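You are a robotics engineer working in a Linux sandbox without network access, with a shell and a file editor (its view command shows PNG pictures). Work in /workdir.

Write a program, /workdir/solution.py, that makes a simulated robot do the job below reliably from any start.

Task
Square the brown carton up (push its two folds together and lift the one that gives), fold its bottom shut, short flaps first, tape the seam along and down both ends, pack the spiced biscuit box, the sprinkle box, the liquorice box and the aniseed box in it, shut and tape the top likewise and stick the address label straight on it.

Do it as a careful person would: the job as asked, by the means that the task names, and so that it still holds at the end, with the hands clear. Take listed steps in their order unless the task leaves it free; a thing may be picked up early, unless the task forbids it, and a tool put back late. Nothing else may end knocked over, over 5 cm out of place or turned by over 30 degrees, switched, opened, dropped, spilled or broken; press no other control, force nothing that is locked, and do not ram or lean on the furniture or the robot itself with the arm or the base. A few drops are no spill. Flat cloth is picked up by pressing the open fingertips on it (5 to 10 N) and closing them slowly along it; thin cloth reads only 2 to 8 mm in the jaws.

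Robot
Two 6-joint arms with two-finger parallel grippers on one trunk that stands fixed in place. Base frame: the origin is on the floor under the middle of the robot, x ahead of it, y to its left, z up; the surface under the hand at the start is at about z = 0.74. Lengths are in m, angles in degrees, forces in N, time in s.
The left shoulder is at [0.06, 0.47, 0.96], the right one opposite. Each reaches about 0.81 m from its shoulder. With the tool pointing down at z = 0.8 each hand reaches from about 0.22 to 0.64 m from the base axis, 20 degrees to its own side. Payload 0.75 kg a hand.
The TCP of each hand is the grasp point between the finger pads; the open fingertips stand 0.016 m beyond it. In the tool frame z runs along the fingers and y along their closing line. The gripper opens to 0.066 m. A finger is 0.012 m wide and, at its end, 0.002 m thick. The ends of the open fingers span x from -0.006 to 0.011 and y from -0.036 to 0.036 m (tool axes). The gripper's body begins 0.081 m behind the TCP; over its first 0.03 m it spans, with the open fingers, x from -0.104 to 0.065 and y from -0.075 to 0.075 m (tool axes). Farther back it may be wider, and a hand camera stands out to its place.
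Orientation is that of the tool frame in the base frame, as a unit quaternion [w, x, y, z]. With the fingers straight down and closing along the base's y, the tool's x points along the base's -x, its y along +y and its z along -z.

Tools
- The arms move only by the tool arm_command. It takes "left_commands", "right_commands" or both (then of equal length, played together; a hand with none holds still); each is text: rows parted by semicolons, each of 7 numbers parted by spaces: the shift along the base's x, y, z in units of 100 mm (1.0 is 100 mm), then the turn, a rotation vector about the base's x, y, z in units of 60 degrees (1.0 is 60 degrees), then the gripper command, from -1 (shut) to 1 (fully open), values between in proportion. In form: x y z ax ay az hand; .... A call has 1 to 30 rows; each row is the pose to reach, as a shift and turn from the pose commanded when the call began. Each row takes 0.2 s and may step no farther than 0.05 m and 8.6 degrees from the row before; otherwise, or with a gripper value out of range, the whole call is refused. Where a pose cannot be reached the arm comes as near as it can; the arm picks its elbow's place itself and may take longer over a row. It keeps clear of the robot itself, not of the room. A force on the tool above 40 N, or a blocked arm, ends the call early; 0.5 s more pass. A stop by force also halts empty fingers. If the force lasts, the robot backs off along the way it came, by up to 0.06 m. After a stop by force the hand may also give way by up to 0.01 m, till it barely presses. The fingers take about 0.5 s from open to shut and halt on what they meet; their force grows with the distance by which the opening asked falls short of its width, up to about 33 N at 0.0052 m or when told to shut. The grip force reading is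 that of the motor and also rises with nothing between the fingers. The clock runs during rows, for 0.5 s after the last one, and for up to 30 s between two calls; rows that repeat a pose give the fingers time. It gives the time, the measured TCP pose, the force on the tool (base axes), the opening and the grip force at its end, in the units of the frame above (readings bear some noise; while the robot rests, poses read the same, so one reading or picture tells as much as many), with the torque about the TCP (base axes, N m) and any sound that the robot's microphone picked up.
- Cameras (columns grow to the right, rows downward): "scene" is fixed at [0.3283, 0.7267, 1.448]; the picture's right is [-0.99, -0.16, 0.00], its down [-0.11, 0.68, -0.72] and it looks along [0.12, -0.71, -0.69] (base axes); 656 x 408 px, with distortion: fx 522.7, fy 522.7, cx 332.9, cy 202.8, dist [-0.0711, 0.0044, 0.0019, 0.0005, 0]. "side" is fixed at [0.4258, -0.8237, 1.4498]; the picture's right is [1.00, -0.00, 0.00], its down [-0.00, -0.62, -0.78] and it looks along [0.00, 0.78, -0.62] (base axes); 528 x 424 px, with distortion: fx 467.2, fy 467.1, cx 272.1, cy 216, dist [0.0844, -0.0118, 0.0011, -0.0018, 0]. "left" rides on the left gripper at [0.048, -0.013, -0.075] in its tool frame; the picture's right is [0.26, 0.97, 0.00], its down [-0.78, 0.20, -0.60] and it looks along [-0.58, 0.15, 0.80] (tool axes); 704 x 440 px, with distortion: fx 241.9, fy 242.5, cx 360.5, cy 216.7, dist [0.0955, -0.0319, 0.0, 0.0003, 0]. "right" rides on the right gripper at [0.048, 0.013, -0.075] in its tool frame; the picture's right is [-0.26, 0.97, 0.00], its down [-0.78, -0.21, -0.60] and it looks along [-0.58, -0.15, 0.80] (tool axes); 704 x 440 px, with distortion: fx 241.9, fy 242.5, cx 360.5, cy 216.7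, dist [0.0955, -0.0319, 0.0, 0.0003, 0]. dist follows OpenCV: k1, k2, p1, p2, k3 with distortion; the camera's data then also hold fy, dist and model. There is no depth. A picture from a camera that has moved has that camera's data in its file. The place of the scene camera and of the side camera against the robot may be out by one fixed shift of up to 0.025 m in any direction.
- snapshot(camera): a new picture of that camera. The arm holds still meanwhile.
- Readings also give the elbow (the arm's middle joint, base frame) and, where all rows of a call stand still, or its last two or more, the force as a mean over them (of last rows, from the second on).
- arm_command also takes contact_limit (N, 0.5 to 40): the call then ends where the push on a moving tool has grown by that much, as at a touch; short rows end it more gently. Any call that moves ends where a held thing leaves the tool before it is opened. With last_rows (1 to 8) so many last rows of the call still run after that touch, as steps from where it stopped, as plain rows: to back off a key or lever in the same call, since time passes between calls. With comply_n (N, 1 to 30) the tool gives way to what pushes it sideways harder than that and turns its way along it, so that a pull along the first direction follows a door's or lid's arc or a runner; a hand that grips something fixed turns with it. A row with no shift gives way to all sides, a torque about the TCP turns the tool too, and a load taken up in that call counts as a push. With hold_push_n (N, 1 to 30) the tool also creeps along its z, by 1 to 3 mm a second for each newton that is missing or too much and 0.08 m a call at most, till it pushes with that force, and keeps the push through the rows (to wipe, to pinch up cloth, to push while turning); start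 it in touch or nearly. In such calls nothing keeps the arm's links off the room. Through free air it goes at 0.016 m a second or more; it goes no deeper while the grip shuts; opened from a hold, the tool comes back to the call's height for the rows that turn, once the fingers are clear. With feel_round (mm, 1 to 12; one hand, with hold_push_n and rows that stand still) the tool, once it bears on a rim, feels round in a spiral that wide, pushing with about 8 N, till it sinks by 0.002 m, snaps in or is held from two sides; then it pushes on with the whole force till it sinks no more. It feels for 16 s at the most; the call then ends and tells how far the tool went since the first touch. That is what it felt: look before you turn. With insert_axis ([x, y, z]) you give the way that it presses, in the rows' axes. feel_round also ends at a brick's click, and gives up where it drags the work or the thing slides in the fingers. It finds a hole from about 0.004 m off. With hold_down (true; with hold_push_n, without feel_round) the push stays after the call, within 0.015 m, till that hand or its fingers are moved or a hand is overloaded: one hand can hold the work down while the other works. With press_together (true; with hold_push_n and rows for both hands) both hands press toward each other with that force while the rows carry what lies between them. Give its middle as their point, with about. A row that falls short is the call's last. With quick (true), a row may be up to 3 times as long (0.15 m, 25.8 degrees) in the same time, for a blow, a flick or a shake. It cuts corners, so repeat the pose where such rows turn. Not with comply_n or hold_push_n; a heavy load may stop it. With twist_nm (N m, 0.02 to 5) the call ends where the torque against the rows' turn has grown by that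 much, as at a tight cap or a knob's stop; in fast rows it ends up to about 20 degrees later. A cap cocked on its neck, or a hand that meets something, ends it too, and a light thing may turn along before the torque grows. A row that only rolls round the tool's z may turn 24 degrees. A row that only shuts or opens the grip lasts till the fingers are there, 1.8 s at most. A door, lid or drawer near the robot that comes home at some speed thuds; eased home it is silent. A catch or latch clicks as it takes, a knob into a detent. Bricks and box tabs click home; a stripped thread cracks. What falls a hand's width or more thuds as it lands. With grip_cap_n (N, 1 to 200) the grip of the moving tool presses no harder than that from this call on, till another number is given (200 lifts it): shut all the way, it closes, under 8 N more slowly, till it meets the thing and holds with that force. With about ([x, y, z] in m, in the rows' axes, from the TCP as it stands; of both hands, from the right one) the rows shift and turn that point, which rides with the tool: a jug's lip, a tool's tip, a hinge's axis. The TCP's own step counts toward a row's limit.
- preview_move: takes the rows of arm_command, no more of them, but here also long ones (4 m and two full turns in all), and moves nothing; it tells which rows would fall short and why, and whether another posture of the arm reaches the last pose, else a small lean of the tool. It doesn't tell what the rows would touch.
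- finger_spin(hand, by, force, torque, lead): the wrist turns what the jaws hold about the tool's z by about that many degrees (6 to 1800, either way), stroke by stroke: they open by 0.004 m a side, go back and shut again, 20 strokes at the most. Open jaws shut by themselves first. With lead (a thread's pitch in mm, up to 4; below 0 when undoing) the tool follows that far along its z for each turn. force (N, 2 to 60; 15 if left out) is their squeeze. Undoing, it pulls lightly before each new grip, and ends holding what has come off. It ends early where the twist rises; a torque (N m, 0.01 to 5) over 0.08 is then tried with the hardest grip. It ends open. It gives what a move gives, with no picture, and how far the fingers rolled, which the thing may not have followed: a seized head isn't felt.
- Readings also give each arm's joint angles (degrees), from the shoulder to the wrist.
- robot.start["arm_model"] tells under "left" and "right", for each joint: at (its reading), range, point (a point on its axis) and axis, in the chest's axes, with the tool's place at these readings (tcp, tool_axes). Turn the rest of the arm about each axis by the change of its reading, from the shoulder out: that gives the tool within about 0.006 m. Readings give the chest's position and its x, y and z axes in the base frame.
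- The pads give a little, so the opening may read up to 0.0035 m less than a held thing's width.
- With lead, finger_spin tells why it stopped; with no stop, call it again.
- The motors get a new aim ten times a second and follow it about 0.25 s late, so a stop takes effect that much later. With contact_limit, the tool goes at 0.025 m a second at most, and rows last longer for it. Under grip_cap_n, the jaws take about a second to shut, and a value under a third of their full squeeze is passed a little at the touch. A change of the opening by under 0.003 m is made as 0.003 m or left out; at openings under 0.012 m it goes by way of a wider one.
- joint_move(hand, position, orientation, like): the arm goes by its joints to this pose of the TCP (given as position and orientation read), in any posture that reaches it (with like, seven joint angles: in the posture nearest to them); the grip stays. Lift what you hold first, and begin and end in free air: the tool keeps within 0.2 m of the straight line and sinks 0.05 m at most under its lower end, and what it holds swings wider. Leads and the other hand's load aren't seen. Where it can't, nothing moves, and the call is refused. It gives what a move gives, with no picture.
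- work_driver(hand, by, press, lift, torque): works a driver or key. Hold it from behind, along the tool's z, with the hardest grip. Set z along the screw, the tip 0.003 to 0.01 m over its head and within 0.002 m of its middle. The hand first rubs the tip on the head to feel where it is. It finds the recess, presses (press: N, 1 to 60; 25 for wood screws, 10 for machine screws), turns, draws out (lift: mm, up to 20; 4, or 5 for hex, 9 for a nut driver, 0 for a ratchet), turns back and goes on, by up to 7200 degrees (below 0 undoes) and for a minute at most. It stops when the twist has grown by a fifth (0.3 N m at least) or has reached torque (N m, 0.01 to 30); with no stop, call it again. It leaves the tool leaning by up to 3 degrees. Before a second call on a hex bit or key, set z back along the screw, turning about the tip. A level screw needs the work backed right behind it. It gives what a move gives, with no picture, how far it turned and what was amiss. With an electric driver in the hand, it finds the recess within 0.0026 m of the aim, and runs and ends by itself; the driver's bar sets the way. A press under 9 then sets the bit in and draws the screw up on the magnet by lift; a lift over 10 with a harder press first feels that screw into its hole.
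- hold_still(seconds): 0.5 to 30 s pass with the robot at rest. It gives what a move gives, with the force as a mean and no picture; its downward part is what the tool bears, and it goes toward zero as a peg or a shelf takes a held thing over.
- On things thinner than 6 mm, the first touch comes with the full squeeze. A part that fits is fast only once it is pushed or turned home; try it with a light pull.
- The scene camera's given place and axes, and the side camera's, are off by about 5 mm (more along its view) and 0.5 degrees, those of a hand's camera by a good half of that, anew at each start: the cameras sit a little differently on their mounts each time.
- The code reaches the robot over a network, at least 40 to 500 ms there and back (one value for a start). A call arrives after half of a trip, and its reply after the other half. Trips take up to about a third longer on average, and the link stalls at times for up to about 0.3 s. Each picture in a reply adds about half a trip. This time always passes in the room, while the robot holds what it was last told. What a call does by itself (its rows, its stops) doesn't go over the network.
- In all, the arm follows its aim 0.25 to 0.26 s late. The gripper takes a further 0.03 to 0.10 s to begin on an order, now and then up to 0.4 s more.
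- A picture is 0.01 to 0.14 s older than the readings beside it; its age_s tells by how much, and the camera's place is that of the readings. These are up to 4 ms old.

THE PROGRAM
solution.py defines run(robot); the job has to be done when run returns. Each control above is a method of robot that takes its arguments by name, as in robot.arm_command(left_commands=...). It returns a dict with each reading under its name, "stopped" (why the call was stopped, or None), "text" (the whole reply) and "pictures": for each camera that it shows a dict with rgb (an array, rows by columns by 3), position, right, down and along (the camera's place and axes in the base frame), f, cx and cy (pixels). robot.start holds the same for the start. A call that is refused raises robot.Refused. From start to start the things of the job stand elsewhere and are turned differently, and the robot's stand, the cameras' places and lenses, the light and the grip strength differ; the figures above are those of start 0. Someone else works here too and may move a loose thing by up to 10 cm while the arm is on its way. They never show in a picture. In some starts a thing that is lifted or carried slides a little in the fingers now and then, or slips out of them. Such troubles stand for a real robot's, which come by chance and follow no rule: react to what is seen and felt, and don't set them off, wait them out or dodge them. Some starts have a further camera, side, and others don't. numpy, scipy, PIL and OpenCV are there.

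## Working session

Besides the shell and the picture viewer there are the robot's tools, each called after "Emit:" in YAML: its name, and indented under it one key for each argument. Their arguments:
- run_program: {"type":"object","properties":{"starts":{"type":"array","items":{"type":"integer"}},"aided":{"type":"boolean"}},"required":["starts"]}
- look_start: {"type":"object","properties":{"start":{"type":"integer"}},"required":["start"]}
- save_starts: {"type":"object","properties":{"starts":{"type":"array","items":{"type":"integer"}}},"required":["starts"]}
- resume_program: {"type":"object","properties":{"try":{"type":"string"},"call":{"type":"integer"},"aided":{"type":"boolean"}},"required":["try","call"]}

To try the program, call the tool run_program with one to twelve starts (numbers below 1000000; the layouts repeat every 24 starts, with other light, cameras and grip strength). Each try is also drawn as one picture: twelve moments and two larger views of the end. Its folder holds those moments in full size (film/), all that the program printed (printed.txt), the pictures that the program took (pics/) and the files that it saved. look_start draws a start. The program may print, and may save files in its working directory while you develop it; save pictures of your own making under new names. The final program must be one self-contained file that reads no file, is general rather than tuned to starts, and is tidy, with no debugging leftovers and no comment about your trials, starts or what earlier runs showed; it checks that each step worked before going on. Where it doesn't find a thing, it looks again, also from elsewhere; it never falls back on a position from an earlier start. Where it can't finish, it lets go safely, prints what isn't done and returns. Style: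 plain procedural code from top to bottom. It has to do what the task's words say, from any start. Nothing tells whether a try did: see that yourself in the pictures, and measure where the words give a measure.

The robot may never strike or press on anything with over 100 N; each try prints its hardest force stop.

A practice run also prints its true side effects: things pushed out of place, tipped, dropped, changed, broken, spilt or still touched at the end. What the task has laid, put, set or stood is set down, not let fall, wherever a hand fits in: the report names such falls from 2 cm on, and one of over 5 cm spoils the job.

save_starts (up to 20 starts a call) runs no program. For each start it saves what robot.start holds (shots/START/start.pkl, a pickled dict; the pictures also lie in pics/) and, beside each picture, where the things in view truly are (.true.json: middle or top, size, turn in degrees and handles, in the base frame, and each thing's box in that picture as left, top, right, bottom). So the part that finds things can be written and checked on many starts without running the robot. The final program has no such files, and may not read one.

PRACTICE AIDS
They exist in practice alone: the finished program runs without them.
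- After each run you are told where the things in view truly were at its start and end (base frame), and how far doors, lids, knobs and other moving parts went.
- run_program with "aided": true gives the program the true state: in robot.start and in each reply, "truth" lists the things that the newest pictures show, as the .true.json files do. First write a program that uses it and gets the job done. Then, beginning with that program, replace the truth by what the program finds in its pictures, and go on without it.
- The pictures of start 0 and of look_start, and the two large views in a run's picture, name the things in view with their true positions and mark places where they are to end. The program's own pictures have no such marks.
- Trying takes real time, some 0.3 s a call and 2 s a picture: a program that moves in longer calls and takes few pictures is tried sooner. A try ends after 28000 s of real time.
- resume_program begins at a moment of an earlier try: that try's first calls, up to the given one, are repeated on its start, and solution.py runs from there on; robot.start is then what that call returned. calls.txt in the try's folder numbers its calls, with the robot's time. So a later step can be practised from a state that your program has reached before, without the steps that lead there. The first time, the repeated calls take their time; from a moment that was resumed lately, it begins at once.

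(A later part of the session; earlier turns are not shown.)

```bash
cd /workdir/src; cat dbg.py devrun.py ../build.py; cd ../runs; cut -c1-220 102_start0/log.txt | tail -75
```

```text
# ---- development only ----
import pickle, os, sys, traceback, time as _time
np.set_printoptions(precision=3, suppress=True, linewidth=200)
TR = {}
NCALL = [0]
_LOG = open('log.txt', 'w')
_print = print
def print(*a):
    _print(NCALL[0], *a, file=_LOG, flush=True)
_call = call
def call(name, **args):
    r = _call(name, **args)
    NCALL[0] += 1
    if r.get('heard') and any(k not in ('rip', 'snap') for k in str(r['heard']).replace(',', ' ').split()): print('  heard', r['heard'])
    if name in ('arm_command', 'joint_move'):
        if r['stopped']: print('  STOP', r['stopped'][:110])
        for l in r['text'].split('\n'):
            if not any(l.startswith(k) for k in ('stop', 'heard', 'time', 'left_', 'right_', 'chest', 'left joints', 'right joints')): print('  TEXT', l[:200])
    for t in r.get('truth', []) or []:
        o = TR.get(t['name'])
        if o and 'centre' in t and ('box' in t['name'] or t['name'] in ('brown carton', 'blue tape gun', 'label feeder')):
            d = np.linalg.norm(np.subtract(o['centre'], t['centre']))
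            if d > 0.008 and t['name'].split()[-2] not in S.get('what', '') and not ('tape' in t['name'] and 'tape' in S.get('what', '')) and (t['name'] != 'brown carton' or 'room' in S.get('what', '') or 'find' in S.get('what', '')):
                print('  MOVED since', o['t'], t['name'][:14], o['centre'], t['centre'], o['yaw'], t['yaw'])
        TR[t['name']] = dict(t, t=NCALL[0])
    return r
def mark(name):
    pickle.dump({'S': {k: v for k, v in S.items() if k not in ('robot', 'read', 'views', 'watched')}, 'n': NCALL[0], 'TR': TR}, open('mark_%s.pkl' % name, 'wb'))
def ang(n):
    t = TR.get('brown carton ' + n)
    return '?' if t is None else '%.0f' % t['now'] + ('' if t['t'] == NCALL[0] else '~')
def mm(v): return ' '.join('%.0f' % x for x in np.array(v) * 1000)
def fl():
    if 'brown carton' not in TR: return ''
    c = TR['brown carton']
    return 'C[%s] y%.0f t%.0f w%s ' % (mm(c['centre']), c['yaw'], c['tilt'], ang('left wall')) + ' '.join(k + ang(s + ' ' + S.get('end', 'bottom') + ' flap') for k, s in zip('LRFB', ('left', 'right', 'front', 'back')))
def ff(): return 'F%s%s' % (force('left').round().astype(int), force('right').round().astype(int))
def dprint(n): print(' ', n, '|', fl(), ff())
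def show(n, quiet=0): print('   .', n, 'w', ang('left wall'), ff())
def gauged(p): return at(S.get('gauge', np.eye(4)), p)
def st(aim):
    s = ''
    g = TR.get('blue tape gun')
    if g and g['t'] == NCALL[0]:
        c = gauged(g['centre']); T = tool('right') @ inv(ON_HANDLE)
        d = unit(c - gauged(g['handles'][0])); Z = unit(T[:3, 2] - d * (d @ T[:3, 2]))
        G = pose(c, frame(Z, x=rot(Z, -np.degrees(np.arctan2(0.0175, 0.0935))) @ d))
        s = mm(at(inv(S['E']), at(G, ROLLER)) - [0, 0, TOP])
    print('   .', mm(aim), '|', mm(roller(S['E'], tool('right'))), '|', s, '|', mm(TR['brown carton']['centre'][:2]) if TR else '', 'F%.0f' % force('right')[2], 'M%.2f' % (np.array(S['read']['right_ft_torque']) @ S['E'][:3, 0]), S['read'].get('heard') or '')
KEEP = []
_look = look
def look(c):
    v = _look(c)
    KEEP.append(dict({k: x for k, x in v.items() if k != 'rgb'}, TR=dict(TR), n=NCALL[0], tag=S.get('what'), maybe=list(S.get('maybe', [])), gauge=S.get('gauge')))
    return v
def keep(): pickle.dump(KEEP, open('views.pkl', 'wb'))


_carton_state = carton_state
def carton_state(views):
    q, state = _carton_state(views)
    s = ''
    if state:
        level, p = state
        s = '%s [%s] y%.0f a%.0f %s' % ({TABLE: 'lying', TALL: 'tall', SQUAT: 'squat'}[level], mm(p[:2]), p[2], p[3], p[4:8].round().astype(int))
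        if 'brown carton' in TR:
            c = TR['brown carton']; walls = carton_shape(level)(p)[[0, 3]].mean(1)
            e = min((w - gauged(c['centre']) for w in walls), key=np.linalg.norm)
            s += ' ERR %s y%.1f' % (mm(e[:2]), (p[2] - c['yaw'] - yaw_of(S.get('gauge', np.eye(4)))) % 180 - 90)
        S['E'] = level_pose(*p[:3], level)
    dprint('watch q%.2f %s' % (q, s))
    return q, state
_calibrate = calibrate
def calibrate(views, place, *a):
    r = _calibrate(views, place, *a)
    if 'brown carton' in TR:
        c = TR['brown carton']; T = level_pose(*c['centre'][:2], c['yaw'] + 90)
        S['gauge'] = r[0] @ inv(T); print('  gauge', mm((r[0] - T)[:2, 3]), '%.1f' % yaw_of(S['gauge']))
    return r
def run(robot):
    begin(robot)
    for t in robot.start.get('truth', []) or []: TR[t['name']] = dict(t, t=0)
    if RESUME is not None:
        old = pickle.loads(RESUME)
        S.update(old['S']); NCALL[0] = old['n']
        for k, v in old['TR'].items(): TR.setdefault(k, v)
    try:
        for k, (what, *step) in enumerate(JOB):
            if k < S.get('step', 0): continue
            S.update(step=k, what=what, end='top' if k > 10 else 'bottom'); mark(str(k))
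            if k >= STOP_AT: break
            print('== %d %s t=%.0f' % (k, what, S['read']['time']))
            if not persist(*step):
                print('NOT DONE', what); _print('NOT DONE', what)
                break
        else:
            _print('all done'); print('ALL DONE')
        persist(withdraw)
    except Exception:
        print(traceback.format_exc()); _print('crash')
    keep()
import sys,glob,os,pickle,re
# usage: build.py [stop=N] [@run:start:mark] | final
P='kin cam mot see dbg sq stand flap turn tape pack label find watch start job devrun'.split()
A=sys.argv[1:]
if 'final' in A: P=[p for p in P if p not in ('dbg','devrun')]
s=''.join(open('/workdir/src/%s.py'%p).read() for p in P)
if 'final' in A:
    s=re.sub(r'^ +(dprint|st|show|mark)\(.*\n','',s,flags=re.M)
else:
    b=None
    for a in A:
        if a[0]=='@':
            r,st,m=a[1:].split(':')
            d=glob.glob('/workdir/runs/%03d_start%s'%(int(r),st))[0]
            b=open(d+'/mark_%s.pkl'%m,'rb').read();print('resume',os.path.basename(d),pickle.loads(b)['n'])
    s+='\nSTOP_AT = %d\nRESUME = %r\n'%(([int(a[5:]) for a in A if a.startswith('stop=')]+[99])[0],b)
open('/workdir/solution.py','w').write(s)
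compile(s,'solution.py','exec')
0 == 0 find the things t=0
27   gauge -0 -3 -0.5
27   agree [132, 122, 106, 216, 149, 125, 125, 143, 149, 98, 120, 133, 144, 149, 112, 129, 132, 126] | C[339 -108 742] y-88 t0 w2 L0 R-0 F0~ B0 F[ 1 -6 -1][3 2 0]
32   bare [0. 0. 0. 0.] | C[339 -108 742] y-88 t0 w2~ L0~ R-0 F0~ B0 F[-4  2  0][-5 -1 -2]
36 == 1 make room round the spiced biscuit box t=48
41   box spiced biscuit box left 0.94 2 | C[339 -108 742] y-88 t0 w2 L0 R-0~ F0~ B0~ F[1 0 2][-2 -1  0]
45   gripped 53.3 9.4 | C[339 -108 742] y-88 t0 w2 L0 R-0~ F0~ B0~ F[-1  1  5][-2  0  0]
50 == 2 make room round the sprinkle box t=86
50 == 3 make room round the liquorice box t=86
50 == 4 make room round the aniseed box t=86
55   box aniseed box left 0.94 3 | C[339 -108 742] y-88 t0 w2 L0~ R-0~ F0~ B0~ F[ 2 -1  2][ 0 -1  0]
59   gripped 44.2 9.0 | C[339 -108 742] y-88 t0 w2 L0~ R-0~ F0~ B0~ F[-2  4  2][-1 -1 -2]
64 == 5 square the carton up t=110
69   watch q0.85 lying [340 -109] y2 a4 [ 2 -1 -2  3] ERR 1 2 y0.0 | C[339 -108 742] y-88 t0 w2 L0 R-0~ F0~ B0~ F[ 0  1 -4][-5  2 -2]
74   bare [0. 0. 0. 0.] | C[339 -108 742] y-88 t0 w2 L0 R-0 F0 B0 F[1 0 2][1 0 0]
75   STOP stopped in row 7 (right hand): the force on the tool passed its limit at 70 N (the readings are from after the
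75 Trouble: a move was cut short: stopped in row 7 (right hand): the force on the tool passed its limit at 70 N (the readings are from after the stop); the commanded pose is now the measured one
85   watch q0.88 lying [341 -106] y1 a4 [ 2 -1 -1  6] ERR 2 5 y0.4 | C[339 -108 742] y-89 t0 w2~ L0~ R0 F0~ B0 F[-6  2 -2][-6 -1 -2]
90   bare [0. 0. 0. 0.] | C[339 -108 742] y-89 t0 w2 L0 R0 F0 B0 F[0 0 2][0 0 1]
91   STOP stopped in row 7 (right hand): the force on the tool passed its limit at 50 N (the readings are from after the
91 Trouble: a move was cut short: stopped in row 7 (right hand): the force on the tool passed its limit at 50 N (the readings are from after the stop); the commanded pose is now the measured one
101   watch q0.87 lying [340 -106] y0 a4 [ 1 -1 -1  6] ERR 2 5 y0.8 | C[339 -108 742] y-90 t0 w2~ L0~ R0 F0~ B0 F[-5  0 -1][-6 -1 -1]
106   bare [0. 0. 0. 0.] | C[339 -108 742] y-90 t0 w2 L0 R0 F0 B0 F[0 1 3][1 0 2]
107   STOP stopped in row 7 (right hand): the force on the tool passed its limit at 49 N (the readings are from after the
107 Trouble: a move was cut short: stopped in row 7 (right hand): the force on the tool passed its limit at 49 N (the readings are from after the stop); the commanded pose is now the measured one
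117   watch q0.87 lying [340 -106] y0 a4 [ 2 -1 -1  7] ERR 2 4 y0.6 | C[338 -107 742] y-90 t0 w2~ L-0~ R0 F0~ B0 F[-3  1  0][-6  0 -2]
122   bare [0. 0. 0. 0.] | C[338 -107 742] y-90 t0 w2 L-0 R0 F0 B0 F[ 0 -1  1][0 1 3]
123   STOP stopped in row 7 (right hand): the force on the tool passed its limit at 48 N (the readings are from after the
123 Trouble: a move was cut short: stopped in row 7 (right hand): the force on the tool passed its limit at 48 N (the readings are from after the stop); the commanded pose is now the measured one
133   watch q0.87 lying [339 -105] y0 a4 [ 2 -1 -1  6] ERR 2 4 y0.9 | C[337 -106 742] y-90 t0 w2~ L0~ R0 F0~ B0 F[-7  2 -2][-6  0 -3]
138   bare [0. 0. 0. 0.] | C[337 -106 742] y-90 t0 w2 L0 R0 F0 B0 F[-1  1  3][2 1 2]
139   STOP stopped in row 7 (right hand): the force on the tool passed its limit at 48 N (the readings are from after the
139 Trouble: a move was cut short: stopped in row 7 (right hand): the force on the tool passed its limit at 48 N (the readings are from after the stop); the commanded pose is now the measured one
149   watch q0.87 lying [335 -104] y1 a4 [ 1 -1 -1  6] ERR 2 4 y0.9 | C[333 -105 742] y-89 t0 w2~ L-0~ R0 F0~ B0 F[-6  1 -1][-6  0 -1]
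154   bare [0. 0. 0. 0.] | C[333 -105 742] y-89 t0 w2 L-0 R0 F0 B0 F[0 0 3][2 1 3]
155   STOP stopped in row 7 (right hand): the force on the tool passed its limit at 48 N (the readings are from after the
155 Trouble: a move was cut short: stopped in row 7 (right hand): the force on the tool passed its limit at 48 N (the readings are from after the stop); the commanded pose is now the measured one
165   watch q0.88 lying [336 -104] y0 a4 [ 1 -1 -1  6] ERR 2 5 y0.6 | C[334 -106 742] y-90 t0 w2~ L-0~ R0 F0~ B0 F[-7  2 -1][-4 -1 -2]
170   bare [0. 0. 0. 0.] | C[334 -106 742] y-90 t0 w2 L-0 R0 F0 B0 F[0 2 3][1 0 2]
171   STOP stopped in row 7 (right hand): the force on the tool passed its limit at 50 N (the readings are from after the
171 Trouble: a move was cut short: stopped in row 7 (right hand): the force on the tool passed its limit at 50 N (the readings are from after the stop); the commanded pose is now the measured one
171 NOT DONE square the carton up
```

```bash
cd /workdir; cat sh.py; ls runs/102_start0 runs/102_start0/film; ls runs/102_start0/pics | sed -n 40,70p | tr '\n' ' '; sed -n 72,78p runs/102_start0/calls.txt | cut -c1-900
```

```text
# usage: sh.py run cols scale [index list or camera filter]
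from dev import *
d=sorted(glob.glob('runs/%03d_*'%int(sys.argv[1].split(':')[0])))
if ':' in sys.argv[1]: d=[x for x in d if x.endswith('start'+sys.argv[1].split(':')[1])]
d=d[0]
fs=[f for f in sorted(glob.glob(d+'/pics/*.png')) if '/000_' not in f]
sel=sys.argv[4:]
if sel and sel[0]=='film': fs=sorted(glob.glob(d+'/film/*.png'));sel=sel[1:]
if sel and sel[0]=='own': fs=sorted(glob.glob(d+'/*.png')+glob.glob(d+'/*.jpg'));fs=[f for f in fs if 'film' not in f];sel=sel[1:]
if sel and not sel[0].lstrip('-').replace(':','').replace('-','').isdigit(): fs=[f for f in fs if sel[0] in os.path.basename(f)];sel=sel[1:]
if sel:
    o=[]
    for s in sel:
        if ':' in s: o+=fs[slice(*[int(x) if x else None for x in s.split(':')])]
        else: o.append(fs[int(s)])
    fs=o
print(len(fs))
mont([gam(cv2.imread(f),0.75) for f in fs],'v/a.png',int(sys.argv[2]),float(sys.argv[3]),[os.path.basename(f) for f in fs])
runs/102_start0:
calls.txt
film
film.png
log.txt
mark_0.pkl
mark_1.pkl
mark_2.pkl
mark_3.pkl
mark_4.pkl
mark_5.pkl
pics
printed.txt
solution.py
views.pkl

runs/102_start0/film:
00_0s.png
01_28s.png
02_48s.png
03_73s.png
04_91s.png
05_114s.png
06_133s.png
07_154s.png
08_174s.png
09_200s.png
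10_220s.png
11_253s.png
028_right.png 030_left.json 030_left.png 031_right.json 031_right.png 034_left.json 034_left.png 035_right.json 035_right.png 036_scene.json 036_scene.png 037_side.json 037_side.png 038_left.json 038_left.png 039_right.json 039_right.png 040_scene.json 040_scene.png 041_side.json 041_side.png 044_left.json 044_left.png 045_right.json 045_right.png 046_scene.json 046_scene.png 047_side.json 047_side.png 061_left.json 061_left.png 72 118.5 s snapshot
73 118.7 s snapshot
74 118.9 s snapshot
75 120.9 s arm_command
76 122.2 s arm_command
77 123.5 s arm_command
78 124.7 s arm_command
```

```bash
cd /workdir/runs; grep -v '^[0-9]*    \. ' 102_start2/log.txt | cut -c1-200 | tail -48; echo; grep -v '^[0-9]*    \. ' 102_start18/log.txt | cut -c1-170 | sed -n '/== 5/,$p' | head -50
```

```text
0 == 0 find the things t=0
27   gauge 4 -3 -0.1
27   agree [216, 140, 119, 202, 163, 184, 170, 131, 160, 138, 137, 128, 113, 132, 136, 138, 152, 119] | C[400 -65 742] y-90 t0 w2 L0~ R-0 F0 B0 F[ 2 -4  1][4 2 0]
32   bare [0. 0. 0. 0.] | C[400 -65 742] y-90 t0 w2~ L0~ R-0 F0~ B0 F[-4  3 -1][-5 -2 -1]
36 == 1 make room round the spiced biscuit box t=56
41   box spiced biscuit box left 0.96 5 | C[400 -65 742] y-90 t0 w2 L0 R-0~ F0 B0~ F[1 0 2][-2  0  0]
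44   gripped 53.6 9.2 | C[400 -65 742] y-90 t0 w2 L0 R-0~ F0 B0~ F[-2  1  3][-2 -1  0]
49 == 2 make room round the sprinkle box t=98
49 == 3 make room round the liquorice box t=98
49 == 4 make room round the aniseed box t=98
49 == 5 square the carton up t=98
54   watch q0.91 lying [405 -66] y-0 a3 [ 2  0 -2  5] ERR 1 2 y-0.3 | C[400 -65 742] y-90 t0 w2 L0~ R-0~ F0~ B0~ F[-7  3 -2][-6  1 -3]
59   bare [0. 0. 0. 0.] | C[400 -65 742] y-90 t0 w2 L0 R-0 F0 B0 F[1 0 2][1 1 2]
60   STOP stopped in row 7 (right hand): the force on the tool passed its limit at 55 N (the readings are from after the
60 Trouble: a move was cut short: stopped in row 7 (right hand): the force on the tool passed its limit at 55 N (the readings are from after the stop); the commanded pose is now the measured one
70   watch q0.90 lying [406 -66] y-1 a4 [ 2  1 -1  4] ERR 1 3 y-0.5 | C[401 -65 742] y-90 t0 w2~ L0~ R-0 F0~ B0 F[-5  2 -2][-4 -1 -1]
75   bare [0. 0. 0. 0.] | C[401 -65 742] y-90 t0 w2 L0 R-0 F0 B0 F[1 0 3][2 0 2]
76   pressed | C[401 -65 746] y-90 t2 w2 L0 R0 F0 B0 F[-5  7 12][-10 -11  33]
77   dragged | C[374 47 744] y-86 t1 w2 L0 R0 F0 B0 F[ 4 -4  4][ -1 -11  20]
83   watch q0.90 lying [378 47] y3 a4 [ 2  1 -2  5] ERR 1 2 y-0.5 | C[373 48 742] y-86 t0 w2 L0~ R0 F0~ B0~ F[ 0 -1 -3][-1  0 -3]
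91   bare [0. 0. 0. 0.] | C[373 48 742] y-86 t0 w2 L0 R0 F0 B0~ F[ 1 -1  2][1 0 2]
118   half | C[379 53 743] y-87 t1 w49 L0 R0 F0 B0~ F[-1  2  3][-5 -9  2]
119   STOP stopped in row 6 (left hand): the force on the tool passed its limit at 40 N (the readings are from after the 
119 Trouble: a move was cut short: stopped in row 6 (left hand): the force on the tool passed its limit at 40 N (the readings are from after the stop); the commanded pose is now the measured one
129   watch q0.97 lying [393 35] y3 a8 [ 5 -1 -3  6] ERR 0 -1 y-0.2 | C[389 40 742] y-87 t0 w7 L0 R0~ F0 B0~ F[-5  2 -2][-5  1 -1]
134   bare [0. 0. 0. 0.] | C[389 40 742] y-87 t0 w7 L0 R0 F0 B0 F[1 0 2][0 1 3]
135   pressed | C[389 40 742] y-87 t0 w2 L0 R0 F0 B0 F[-8 14 22][ -9 -10  25]
136   dragged | C[379 49 742] y-87 t0 w2 L0 R0 F0 B0 F[ 5 -5  6][ 8 -1 11]
142   watch q0.91 lying [382 48] y2 a3 [ 2  0 -2  5] ERR 1 2 y-0.8 | C[377 50 742] y-87 t0 w2 L0~ R0 F0~ B0~ F[ 0  0 -3][ 0  0 -3]
150   bare [0. 0. 0. 0.] | C[377 50 742] y-87 t0 w2 L0 R0 F0 B0~ F[1 0 2][2 0 2]
177   half | C[380 55 743] y-88 t1 w49 L0 R0 F0~ B0~ F[0 3 4][-4 -8  4]
178   STOP stopped in row 7 (left hand): the force on the tool passed its limit at 42 N (the readings are from after the 
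178 Trouble: a move was cut short: stopped in row 7 (left hand): the force on the tool passed its limit at 42 N (the readings are from after the stop); the commanded pose is now the measured one
188   watch q0.97 lying [392 31] y3 a7 [ 5 -2 -3  4] ERR -0 -2 y-0.4 | C[388 36 742] y-87 t0 w7 L0 R0 F0 B0~ F[-5  2 -2][-6  1 -1]
193   bare [0. 0. 0. 0.] | C[388 36 742] y-87 t0 w7 L0 R0 F0 B0 F[2 0 2][1 0 2]
194   pressed | C[389 36 742] y-87 t0 w2 L0 R0 F0 B0 F[-5 11 20][-6 -8 24]
195   dragged | C[378 51 742] y-87 t0 w2 L0 R0 F0 B0 F[ 4 -4  8][ 6 -1 12]
201   watch q0.96 lying [382 46] y2 a2 [ 3 -2 -4  7] ERR 2 -2 y-0.3 | C[376 51 742] y-88 t0 w2 L0~ R0 F0~ B0~ F[ 0 -1 -3][ 1  0 -2]
209   bare [0. 0. 0. 0.] | C[376 51 742] y-88 t0 w2 L0 R0 F0 B0~ F[1 0 2][1 1 2]
234   half | C[381 52 743] y-89 t1 w49 L0 R0 F0 B0~ F[0 5 5][-4 -8  2]
235   STOP stopped in row 7 (left hand): the force on the tool passed its limit at 40 N (the readings are from after the 
235 Trouble: a move was cut short: stopped in row 7 (left hand): the force on the tool passed its limit at 40 N (the readings are from after the stop); the commanded pose is now the measured one
235 NOT DONE square the carton up

64 == 5 square the carton up t=114
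69   watch q0.94 lying [455 40] y0 a4 [1 1 0 2] ERR -0 2 y-0.3 | C[450 35 742] y-90 t0 w2 L0~ R-0~ F0~ B0~ F[-8  3 -3][-6 -1 -1]
74   bare [0. 0. 0. 0.] | C[450 35 742] y-90 t0 w2 L0 R-0 F0 B0 F[ 1 -1  2][-1 -1  1]
75   pressed | C[450 35 742] y-90 t0 w2 L0 R-0 F0 B0 F[-12  14  25][-10 -11  33]
76   dragged | C[405 46 742] y-88 t0 w2 L0 R0 F0 B0 F[ 7 -1 12][ 9  0 15]
82   watch q0.96 lying [410 51] y2 a4 [ 2  0 -2  2] ERR -0 2 y-0.4 | C[405 46 742] y-88 t0 w2 L0~ R0 F0~ B0~ F[-1  0 -3][ 0  0 -3]
89   bare [0. 0. 0. 0.] | C[405 46 742] y-88 t0 w2 L0 R0 F0~ B0~ F[2 0 1][2 0 2]
112   half | C[410 52 743] y-89 t1 w50 L0 R-0 F0 B0 F[1 3 0][-4 -9  2]
115   103 | C[381 -87 746] y-90 t2 w102 L0 R-0 F0 B0 F[2 4 4][-3 -2 17]
117   142 | C[386 -99 742] y-91 t0 w135 L-0 R-0 F1 B0 F[ 0 -1 -3][-3 -9 32]
125   watch q0.95 lying [383 -135] y0 a83 [-2  0 -2  2] ERR -1 -3 y-0.0 | C[378 -134 742] y-90 t0 w82 L-0 R-0 F1~ B0 F[-5  3 -2][-4  0 -1]
125 == 6 stand the carton on end t=215
130   bare [0. 0. 0. 0.] | C[378 -134 742] y-90 t0 w82 L-0 R-0 F1 B0 F[-3  2 -1][0 1 3]
131   flap 3.2 | C[366 -127 747] y-92 t5 w78 L-0 R-0 F1 B-15 F[-3  1  0][ 0 -1 -2]
138   watch q0.89 tall [368 -89] y17 a-8 [1 1 3 1] ERR -2 3 y-0.6 | C[276 -107 876] y-73 t90 w80 L0 R-0 F1 B-0 F[ 0  0 -2][7 1 2]
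138 == 7 fold the first bottom flap t=240
143   bare [0.031 0.    0.    0.   ] | C[276 -107 876] y-73 t90 w80 L0 R-0 F1 B-0 F[ 1 -1  4][ 2 -1  2]
146   grasp 2.2 | C[276 -107 877] y-74 t90 w80 L0 R-0 F1 B-0 F[-3  5  0][1 1 2]
147   sq | C[276 -107 877] y-74 t90 w86 L0 R1 F1 B-0 F[-2  4  0][5 1 0]
148   first | C[276 -107 877] y-74 t90 w90 L0 R32 F1 B-0 F[-1  4  0][ 1  1 -2]
149   R90 | C[278 -107 877] y-73 t90 w92 L0 R77 F1 B-0 F[-2  4  0][-4 -6  4]
150   Rmax | C[273 -109 876] y-77 t90 w86 L0 R143 F1 B-0 F[ 0 -1  0][-1  7  6]
152   Rrest | C[274 -110 876] y-75 t90 w88 L0 R78 F1 B-0 F[ 3 -5  1][5 3 0]
152 == 8 fold the bottom shut t=274
157   watch q0.89 tall [365 -81] y15 a-1 [ 0  1  2 83] ERR -1 4 y0.1 | C[274 -110 876] y-75 t90 w88 L0 R78 F1 B-0 F[-6  4 -3][ 0  0 -2]
162   bare [0.071 0.    0.    0.   ] | C[274 -110 876] y-75 t90 w88 L0 R78 F1 B-0 F[ 0 -2  2][1 1 2]
162 Trouble: the carton is not where it was
172   watch q0.89 tall [365 -81] y15 a-1 [ 0  1  3 81] ERR -1 5 y0.0 | C[274 -110 876] y-75 t90 w88 L0 R78 F1 B-0 F[-6  3 -5][-4  0 -1]
177   bare [0.071 0.    0.    0.   ] | C[274 -110 876] y-75 t90 w88 L0 R78 F1 B-0 F[ 0 -1  4][1 0 2]
177 Trouble: the carton is not where it was
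187   watch q0.90 tall [365 -81] y15 a-1 [ 0  1  3 78] ERR -1 5 y0.0 | C[274 -110 876] y-75 t90 w88 L0 R78 F1 B-0 F[-7  3 -4][-5  0 -3]
192   bare [0.071 0.    0.    0.   ] | C[274 -110 876] y-75 t90 w88 L0 R78 F1 B-0 F[ 1 -1  3][1 0 2]
192 Trouble: the carton is not where it was
202   watch q0.90 tall [365 -81] y15 a-1 [ 0  1  3 76] ERR -1 5 y0.0 | C[274 -110 876] y-75 t90 w88 L0 R78 F1 B-0 F[-6  2 -4][-6  0 -3]
207   bare [0.071 0.    0.    0.   ] | C[274 -110 876] y-75 t90 w88 L0 R78 F1 B-0 F[ 1 -1  2][1 1 2]
207 Trouble: the carton is not where it was
217   watch q0.90 tall [365 -81] y15 a-1 [ 1  1  3 74] ERR -1 5 y-0.0 | C[274 -110 876] y-75 t90 w88 L0 R78 F1 B-0 F[-5  2 -2][-4  0 -3]
222   bare [0.071 0.    0.    0.   ] | C[274 -110 876] y-75 t90 w88 L0 R78 F1 B-0 F[ 1 -2  2][0 0 2]
222 Trouble: the carton is not where it was
232   watch q0.90 tall [365 -81] y15 a-1 [ 1  1  3 72] ERR -1 5 y-0.1 | C[274 -110 876] y-75 t90 w88 L0 R78 F1 B-0 F[-5  2 -3][-6  0 -4]
237   bare [0.071 0.    0.    0.   ] | C[274 -110 876] y-75 t90 w88 L0 R78 F1 B-0 F[1 0 2][1 0 2]
237 Trouble: the carton is not where it was
247   watch q0.89 tall [365 -81] y15 a-1 [ 0  1  3 71] ERR -1 5 y0.0 | C[274 -110 876] y-75 t90 w88 L0 R78 F1 B-0 F[-3  2 -1][-5  0 -3]
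252   bare [0.071 0.    0.    0.   ] | C[274 -110 876] y-75 t90 w88 L0 R78 F1 B-0 F[ 1 -1  3][1 0 2]
252 Trouble: the carton is not where it was
252 NOT DONE fold the bottom shut
```

```bash
cd /workdir; cat lv.py dev.py src/cam.py; cat src/find.py
```

```text
PARTS='kin cam mot see start sq stand flap turn tape pack label find'.split()
import sys,glob,json,pickle
exec(''.join(open('/workdir/src/%s.py'%p).read() for p in PARTS))
from dev import gam,draw
from mont import mont
np.set_printoptions(precision=3,suppress=True,linewidth=200)
def views(run,start=None):
    d=[x for x in sorted(glob.glob('/workdir/runs/%03d_*'%run)) if start is None or x.endswith('start%d'%start)][0]
    return pickle.load(open(d+'/views.pkl','rb'))
def save(ims,cols=3,sc=1,names=None): mont([gam(np.ascontiguousarray(i[:,:,::-1]),0.75) for i in ims],'v/a.png',cols,sc,names or ['']*len(ims))

def gl(TR):
    g=TR['blue tape gun'];c=np.array(g['centre']);d=c-np.array(g['handles'][0])
    return level_pose(c[0],c[1],np.degrees(np.arctan2(d[1],d[0])-np.arctan2(0.0175,0.0935)),0.769)
def recal(run,s,name='cal'):
    d=[x for x in sorted(glob.glob('/workdir/runs/%03d_*'%run)) if x.endswith('start%d'%s)][0]
    V=pickle.load(open(d+'/views.pkl','rb'));St=pickle.load(open(d+'/mark_%s.pkl'%name,'rb'))['S']
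    for v in V: v['T']=camera_pose(v,St['offset'].get(v['camera']),St['mount'][v['camera']]);v.pop('colours',0)
    return V
def dif(A,B,m=360):
    D=inv(B)@A;return '%3.0f %3.0f %5.1f'%(*(D[:2,3]*1000),(np.degrees(np.arctan2(D[1,0],D[0,0]))+m/2)%m-m/2)
def over(v,faces,col=(255,0,255),im=None):
    im=v['rgb'].copy() if im is None else im;colours(v);sm=rim_samples(faces);k,_=on_silhouette(v,sm)
    for p in project(v,sm[k,0]): cv2.circle(im,(int(round(p[0])),int(round(p[1]))),1,col,-1)
    return im
import sys,json,glob,pickle,os,re
import numpy as np, cv2
exec(open('/workdir/src/kin.py').read()+open('/workdir/src/cam.py').read())
from mont import mont
np.set_printoptions(precision=4,suppress=True,linewidth=200)
def loadview(f):
    p=json.load(open(f[:-4]+'.json')); p['rgb']=cv2.imread(f)[:,:,::-1]
    return make_view(p)
def ortho(v,T,xr,yr,res,z=0):
    xs=np.arange(xr[0],xr[1],res);ys=np.arange(yr[1],yr[0],-res)
    X,Y=np.meshgrid(xs,ys);P=at(T,np.stack([X,Y,0*X+z],-1))
    return sample(v['rgb'],project(v,P))
def grid(im,xr,yr,res,step=0.02):
    im=im.copy()
    for x in np.arange(np.ceil(xr[0]/step)*step,xr[1],step):
        u=int(round((x-xr[0])/res)); im[::4,min(u,im.shape[1]-1)]=(255,255,255); cv2.putText(im,'%d'%round(x*1000),(u+2,im.shape[0]-4),0,0.4,(255,255,0),1)
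    for y in np.arange(np.ceil(yr[0]/step)*step,yr[1],step):
        u=int(round((yr[1]-y)/res)); im[min(u,im.shape[0]-1),::4]=(255,255,255); cv2.putText(im,'%d'%round(y*1000),(2,u-2),0,0.4,(255,255,0),1)
    return im
def gam(im,g=0.6): return (255*(im/255.)**g).astype('uint8')
def truth(s):
    th={}
    for k in (s%24,s%24+24):
        for f in glob.glob(f'/workdir/shots/{k}/pics/*.true.json'):
            for t in json.load(open(f))['things']: th.setdefault(t['name'],t)
    return th
def startviews(s):
    d=pickle.load(open(f'/workdir/shots/{s}/start.pkl','rb'))
    return {c:make_view(p) for c,p in d['pictures'].items()}
def scatter(series,out,cols=3,size=(380,260)):
    ims=[]
    for name,x,y in series:
        im=np.full((size[1],size[0],3),255,np.uint8);x=np.array(x,float);y=np.array(y,float)
        x0,x1,y0,y1=x.min(),x.max()+1e-9,y.min(),y.max()+1e-9
        f=lambda a,b:(int(20+(a-x0)/(x1-x0)*(size[0]-40)),int(size[1]-20-(b-y0)/(y1-y0)*(size[1]-45)))
        cv2.line(im,f(x0,0),f(x1,0),(200,200,200));cv2.line(im,f(0,y0),f(0,y1),(200,200,200))
        for a,b in zip(x,y): cv2.circle(im,f(a,b),2,(200,0,0),-1)
        cv2.putText(im,'x %.3g..%.3g  y %.3g..%.3g'%(x0,x1,y0,y1),(4,size[1]-4),0,0.4,(0,0,0),1)
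        ims.append(im)
    mont(ims,out,cols,1.0,[s[0] for s in series])
def flat_lines(C):
    L=[]
    def rect(x0,x1,y0,y1,z0,z1):
        P=[[x0,y0,z0],[x1,y0,z0],[x1,y1,z1],[x0,y1,z1]]
        for i in range(4): L.append(at(C,np.linspace(P[i],P[(i+1)%4],30)))
    rect(-0.0505,0.0505,0.12,-0.05,0.007,0.013);rect(-0.0505,0.0505,-0.05,-0.29,0.0135,0.0135)
    for s in (1,-1):
        rect(s*0.0505,s*0.134,0.117,-0.047,0.007,0.013);rect(s*0.0505,s*0.138,-0.053,-0.287,0.0135,0.0135)
    return L
def draw(v,L,col=(255,0,0),im=None,T=None,sc=1):
    im=cv2.resize(v['rgb'],None,fx=sc,fy=sc,interpolation=cv2.INTER_CUBIC) if im is None else im
    for l in L:
        p=(project(v,l,T)+0.5)*sc-0.5
        for a,b in zip(p[:-1],p[1:]):
            if np.isfinite(a).all() and np.isfinite(b).all() and np.abs([a,b]).max()<5000: cv2.line(im,tuple(np.round(a*16).astype(int)),tuple(np.round(b*16).astype(int)),col,1,cv2.LINE_AA,4)
    return im


def make_view(pic):
    """A picture with its lens and its place (camera to base)."""
    K = np.array([[pic['f'], 0, pic['cx']], [0, pic.get('fy', pic['f']), pic['cy']], [0, 0, 1.0]])
    u, _, vt = np.linalg.svd(np.column_stack([pic['right'], pic['down'], pic['along']]))
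    dist = np.zeros(5) if pic.get('dist') is None else np.array(pic['dist'], float)
    return {'rgb': np.ascontiguousarray(pic['rgb']), 'K': K, 'dist': dist, 'T': pose(pic['position'], u @ vt)}


def project(view, P, T=None):
    """Pixels of base points; NaN for points behind or far beside the camera."""
    c = at(inv(view['T'] if T is None else T), P)
    z = np.where(c[..., 2] > 0.01, c[..., 2], np.nan)
    x, y = c[..., 0] / z, c[..., 1] / z
    r2 = x * x + y * y
    r2 = np.where(r2 < 3.0, r2, np.nan)
    k1, k2, p1, p2, k3 = view['dist']
    g = 1 + r2 * (k1 + r2 * (k2 + r2 * k3))
    K = view['K']
    return np.stack([K[0, 0] * (x * g + 2 * p1 * x * y + p2 * (r2 + 2 * x * x)) + K[0, 2],
                     K[1, 1] * (y * g + p1 * (r2 + 2 * y * y) + 2 * p2 * x * y) + K[1, 2]], -1)


def rays(view, uv):
    n = cv2.undistortPoints(np.asarray(uv, float).reshape(-1, 1, 2), view['K'], view['dist']).reshape(-1, 2)
    return np.column_stack([n, np.ones(len(n))]) @ view['T'][:3, :3].T


def on_level(view, uv, z):
    d, o = rays(view, uv), view['T'][:3, 3]
    return o + d * ((z - o[2]) / d[:, 2])[:, None]


def sample(img, uv):
    m = np.nan_to_num(uv, nan=-9.0).astype(np.float32)
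    return cv2.remap(img, m[..., 0], m[..., 1], cv2.INTER_LINEAR, borderValue=0)


def blue_colour(view):
    red, yellow, _ = colours(view)
    return ramp(-red, 0.08, 0.2) * ramp(-yellow, 0.05, 0.18)


def red_colour(view):
    red, yellow, _ = colours(view)
    return ramp(red - yellow, 0.15, 0.35) * ramp(red, 0.1, 0.25)


def yellow_colour(view):
    red, yellow, _ = colours(view)
    return ramp(yellow - 1.6 * red, 0.2, 0.4) * ramp(red, -0.03, 0.03)


def orange_colour(view):
    red, yellow, _ = colours(view)
    return ramp(red, 0.15, 0.25) * ramp(yellow, 0.45, 0.65)


def grey_colour(view):
    red, yellow, _ = colours(view)
    return ramp(np.abs(red - 0.03), 0.17, 0.1) * ramp(np.abs(yellow - 0.03), 0.25, 0.17) * (1 - table_colour(view))


def whiteness(view):
    """How much whiter than the table each pixel is, as a logarithm."""
    least = np.log(cv2.GaussianBlur(view['rgb'].min(2).astype(np.float32), (0, 0), 0.7) + 4)
    return least - np.average(least, weights=table_colour(view) + 1e-3)


def seen_from_above(views, fields, levels):
    """The mean of the pictures' fields on some levels over the table."""
    total = sum(from_above(v, f, z) for v, f in zip(views, fields) for z in levels)
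    count = sum(from_above(v, 1, z) for v in views for z in levels)
    return total / (count + 0.1 * len(levels) * len(views))


def around(place, reach):
    return np.hypot(MAP_X - place[0], MAP_Y - place[1]) < reach


def cuboid(xs, ys, zs):
    corners = np.array(list(itertools.product(xs, ys, zs)), float)
    return corners[[[0, 1, 3, 2], [4, 5, 7, 6], [0, 1, 5, 4], [2, 3, 7, 6], [0, 2, 6, 4], [1, 3, 7, 5]]]


def disc(middle, radius):
    rim = np.array([rz(a)[:, 0] * radius * 1.007 + middle for a in np.radians(np.arange(0, 361, 15))])
    return np.array([[middle, *rim[k:k + 3]] for k in range(0, 24, 2)])


def rim_samples(faces):
    """Edge samples round each of some four-cornered faces."""
    along = (np.roll(faces, -1, 1) - faces)[:, :, None]
    P = faces[:, :, None] + along * np.linspace(0.08, 0.92, 10)[:, None]
    return np.stack([P, P + 0.02 * along, P + 0.02 * (faces.mean(1)[:, None, None] - P)], 3).reshape(-1, 3, 3)


def on_silhouette(view, samples):
    """Which edge samples bound the picture of the faces, with the pixels just inside and just outside them."""
    p, n = across_edges(view, samples)
    covered = np.zeros(view['clear'].shape, np.uint8)
    for face in p.reshape(-1, 40, 2):
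        face = face[np.isfinite(face[:, 0])]
        if len(face) > 2:
            cv2.fillPoly(covered, [np.round(face).astype(np.int32)], 1)
    uv = p[:, None] + n[:, None] * np.array([3, -3, -6])[:, None]
    chosen = np.flatnonzero((sample(view['clear'], uv) > 0.99).all(1) & (sample(covered, uv)[:, 1:] == 0).all(1))
    return chosen, uv[chosen, :2]


def fit_shape(views, fields, shape, guess, doubt, reaches=(24, 14, 8, 4, 3)):
    """Fits a shape's numbers so that its silhouette lies where the fields rise. Gives them and a quality from 0 to 1."""
    n, x = len(guess), np.zeros(len(guess) + 2 * len(views))
    slack = np.array([[0.8 if v['camera'] in HANDS else 2.5] for v in views])

    def misses(x):
        P = rim_samples(shape(guess + x[:n] * doubt))[:, 0]
        return [edge_misses(v, P[k], f) + f[2] @ shift for v, (k, f), shift in zip(views, found, x[n:].reshape(-1, 2) * slack)]

    for reach in reaches:
        samples, found = rim_samples(shape(guess + x[:n] * doubt)), []
        for v, field in zip(views, fields):
            k = np.append(on_silhouette(v, samples)[0], 0)
            found.append((k, find_edges(v, field, samples[k], reach)))
        x = descend(misses, x, max(reach / 5, 0.7))
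    samples, agree, differ = rim_samples(shape(guess + x[:n] * doubt)), 0, 10
    for v, field in zip(views, fields):
        uv = on_silhouette(v, samples)[1]
        inside, outside = sample(field, uv).T if len(uv) else np.zeros((2, 1))
        agree, differ = agree + (inside - outside > 0.6).sum(), differ + ((inside < -0.5) | (outside > 0.5)).sum()
    return guess + x[:n] * doubt, agree / (agree + differ)


def find_box(views, name, near=None):
    """A box's pose and its size as it lies, on its back or on its side, with the quality of the fit."""
    own = [BOX_COLOURS[name](v) for v in views]
    levels = TABLE + np.array([0.012, 0.028])
    score = seen_from_above(views, own, levels) - 0.4 * ramp(seen_from_above(views, map(table_colour, views), levels), 0, 0.35)
    _, *place = best_place(score, rectangle(*BOXES[name][:2], 0.016), 0.1, range(0, 180, 10),
                           (MAP_Y > -0.22) if near is None else around(near, 0.16))
    fields, fits = [0.4 * c - table_colour(v) for v, c in zip(views, own)], []
    for size, favour in ((BOXES[name], 0.0), (BOXES[name][[0, 2, 1]], -0.08)):
        faces = cuboid(*(size[:, None] * [[-0.5, 0.5], [-0.5, 0.5], [0, 1]]))
        p, quality = fit_shape(views, fields, lambda p: at(level_pose(*p), faces), np.array(place), [0.015, 0.015, 12], (14, 8, 4, 3))
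        fits.append((level_pose(*p), size, quality + favour))
    return max(fits, key=lambda fit: fit[2])


BOX_COLOURS = dict(zip(BOXES, (red_colour, yellow_colour, lambda view: grey_colour(view) - blue_colour(view), blue_colour)))
HUB, GUN_LEVEL = np.array([0.036, 0.01, 0.0]), 0.769


def gun_faces():
    """The blue parts of the tape gun: the hub's upper side and the handle."""
    handle = [cuboid(xs, (-0.027, -0.006), (-0.015, 0.015)) for xs in ((-0.152, -0.08), (-0.08, -0.024))]
    return np.vstack([disc(HUB + 0.0245 * UP, 0.0355), *handle])


def gun_in_hand(view):
    """The right hand's pose in the frame of the gun that it holds, with the quality of the fit."""
    def held(p):
        return ON_HANDLE @ inv(small_pose(p))

    view = dict(view, T=inv(view['tool']) @ view['read'] @ small_pose(S['mount']['right']))
    fits = [fit_shape([view], [2 * blue_colour(view) - 1], lambda p: at(inv(held(p)), gun_faces()),
                      np.array([0, 0, 0, 0, droop, 0.0]), [5, 1, 5, 0.5, 8, 0.5], (40, 24, 12, 6, 4)) for droop in (0, -12, -24)]
    p, quality = max(fits, key=lambda fit: fit[1])
    return held(p), quality


def find_gun(views):
    def seen(x, y):
        r, off = np.hypot(x - HUB[0], y - HUB[1]), np.maximum(np.abs(x + 0.089) - 0.064, np.abs(y + 0.016) - 0.012)
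        return np.where((r < 0.037) | (off < 0), 1.0, -0.5 * ((r < 0.055) | (off < 0.015)))

    fields = [2 * blue_colour(v) - 1 for v in views]
    score = seen_from_above(views, [blue_colour(v) for v in views], [GUN_LEVEL + 0.02])
    _, *place = best_place(score, seen, 0.18, range(-180, 180, 6))
    p, quality = fit_shape(views, fields, lambda p: at(level_pose(*p, GUN_LEVEL), gun_faces()), np.array(place), [0.015, 0.015, 8], (14, 8, 4, 3))
    return level_pose(*p, GUN_LEVEL), quality


def label_face():
    return cuboid(*(LABEL[:, None] * [-0.5, 0.5]), (0, 0))[-1:]


def fit_label(views, level, near, yaws):
    """The label on a level, within a few centimetres of a place."""
    score = seen_from_above(views, [np.clip(whiteness(v), -0.3, 1.2) for v in views], [level])
    _, *place = best_place(score + 0.3, rectangle(*LABEL, 0.019), 0.11, yaws, around(near, 0.06))
    paper = at(level_pose(*place, level), lattice((-0.04, 0.04), (-0.028, 0.028), (0, 0), 5))[None]
    fields = [np.clip(4 * (whiteness(v) - np.percentile(sample(whiteness(v), project(v, paper)), 75) + 0.25), -1, 1) for v in views]
    p, quality = fit_shape(views, fields, lambda p: at(level_pose(*p, level), label_face()), np.array(place), [0.012, 0.012, 8], (12, 6, 3))
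    return level_pose(*p, level), quality


def find_label(views):
    """The label on its feeder, which is the one grey block on the right."""
    score = seen_from_above(views, [grey_colour(v) - table_colour(v) for v in views], [LABEL_LEVEL - 0.005])
    _, x, y, _ = best_place(score, rectangle(0.135, 0.118, 0.03), 0.14, range(-45, 45, 15), around([0.65, -0.36], 0.27))
    return fit_label(views, LABEL_LEVEL, (x - 0.015, y), range(-66, 67, 6))


def carton_faces(shear, upper, lower):
    """The walls and flaps of the upright carton; flaps are given by their angles: near, far, left, right."""
    a = np.radians(shear)
    x, y = (SHORT / 2 + CARD * np.cos(a)) * rz(a)[:, 0], np.array([0, LONG / 2 + CARD * np.cos(a), 0])
    faces = []
    for k, (out, half) in enumerate(((-x, y), (x, y), (y, x), (-y, x))):
        inward = unit(np.cross(half, UP)) * -np.sign(np.cross(half, UP) @ out)
        faces.append([out + i * half + j * TOP * UP for i, j in ((-1, -1), (1, -1), (1, 1), (-1, 1))])
        for up, angle in ((UP, np.radians(upper[k])), (-UP, np.radians(lower[k]))):
            hinge, edge = out + up * (RIM + 0.002 * np.sin(angle)), half - unit(half) * 0.005
            free = (FLAP if k < 2 else FLAP - CARD) * (up * np.cos(angle) + inward * np.sin(angle))
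            faces.append([hinge - edge, hinge + edge, hinge + edge + free, hinge - edge + free])
    return np.array(faces)


def lying_tube(x, y, yaw, angle):
    """The middle of the tube that lies on a long wall at x and y, with its short walls raised by an angle."""
    t = np.radians(angle)
    return level_pose(x, y, yaw) @ pose([0, -SHORT / 2 * np.cos(t), SIDE * np.sin(t) + CARD * np.cos(t) ** 2])


def lying_faces(p):
    return at(lying_tube(*p[:4]) @ pose([0, 0, 0], ry(-np.pi / 2)), carton_faces(p[3] - 90, p[4:8], p[8:12]))


def standing_faces(p, level):
    return at(level_pose(*p[:3], level), carton_faces(p[3], p[4:8], p[8:12]))


def fit_carton(views, shape, guess, doubt):
    """Fits a carton's shape, from where it is expected and from where its footprint fits best."""
    fields, corners = [card_colour(v) + orange_colour(v) - table_colour(v) for v in views], shape(guess).reshape(-1, 3)
    own = at(inv(level_pose(*guess[:3])), corners)
    levels = TABLE + own[:, 2].max() * np.array([0.2, 0.5, 0.8])
    _, *place = best_place(seen_from_above(views, fields, levels), rectangle(*np.ptp(own[:, :2], axis=0), 0.04), 0.3,
                           guess[2] + np.arange(-56, 57, 7), around(corners.mean(0), 0.2))
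    middle = (own.max(0) + own.min(0)) / 2
    other = np.array([*at(level_pose(*place), -middle)[:2], place[2], *guess[3:]])
    return max((fit_shape(views, fields, shape, g, doubt) for g in (guess, other)), key=lambda fit: fit[1])
```

```bash
cd /workdir; python3 sh.py 102:2 4 0.6 film 4:12
```

```text
8
```

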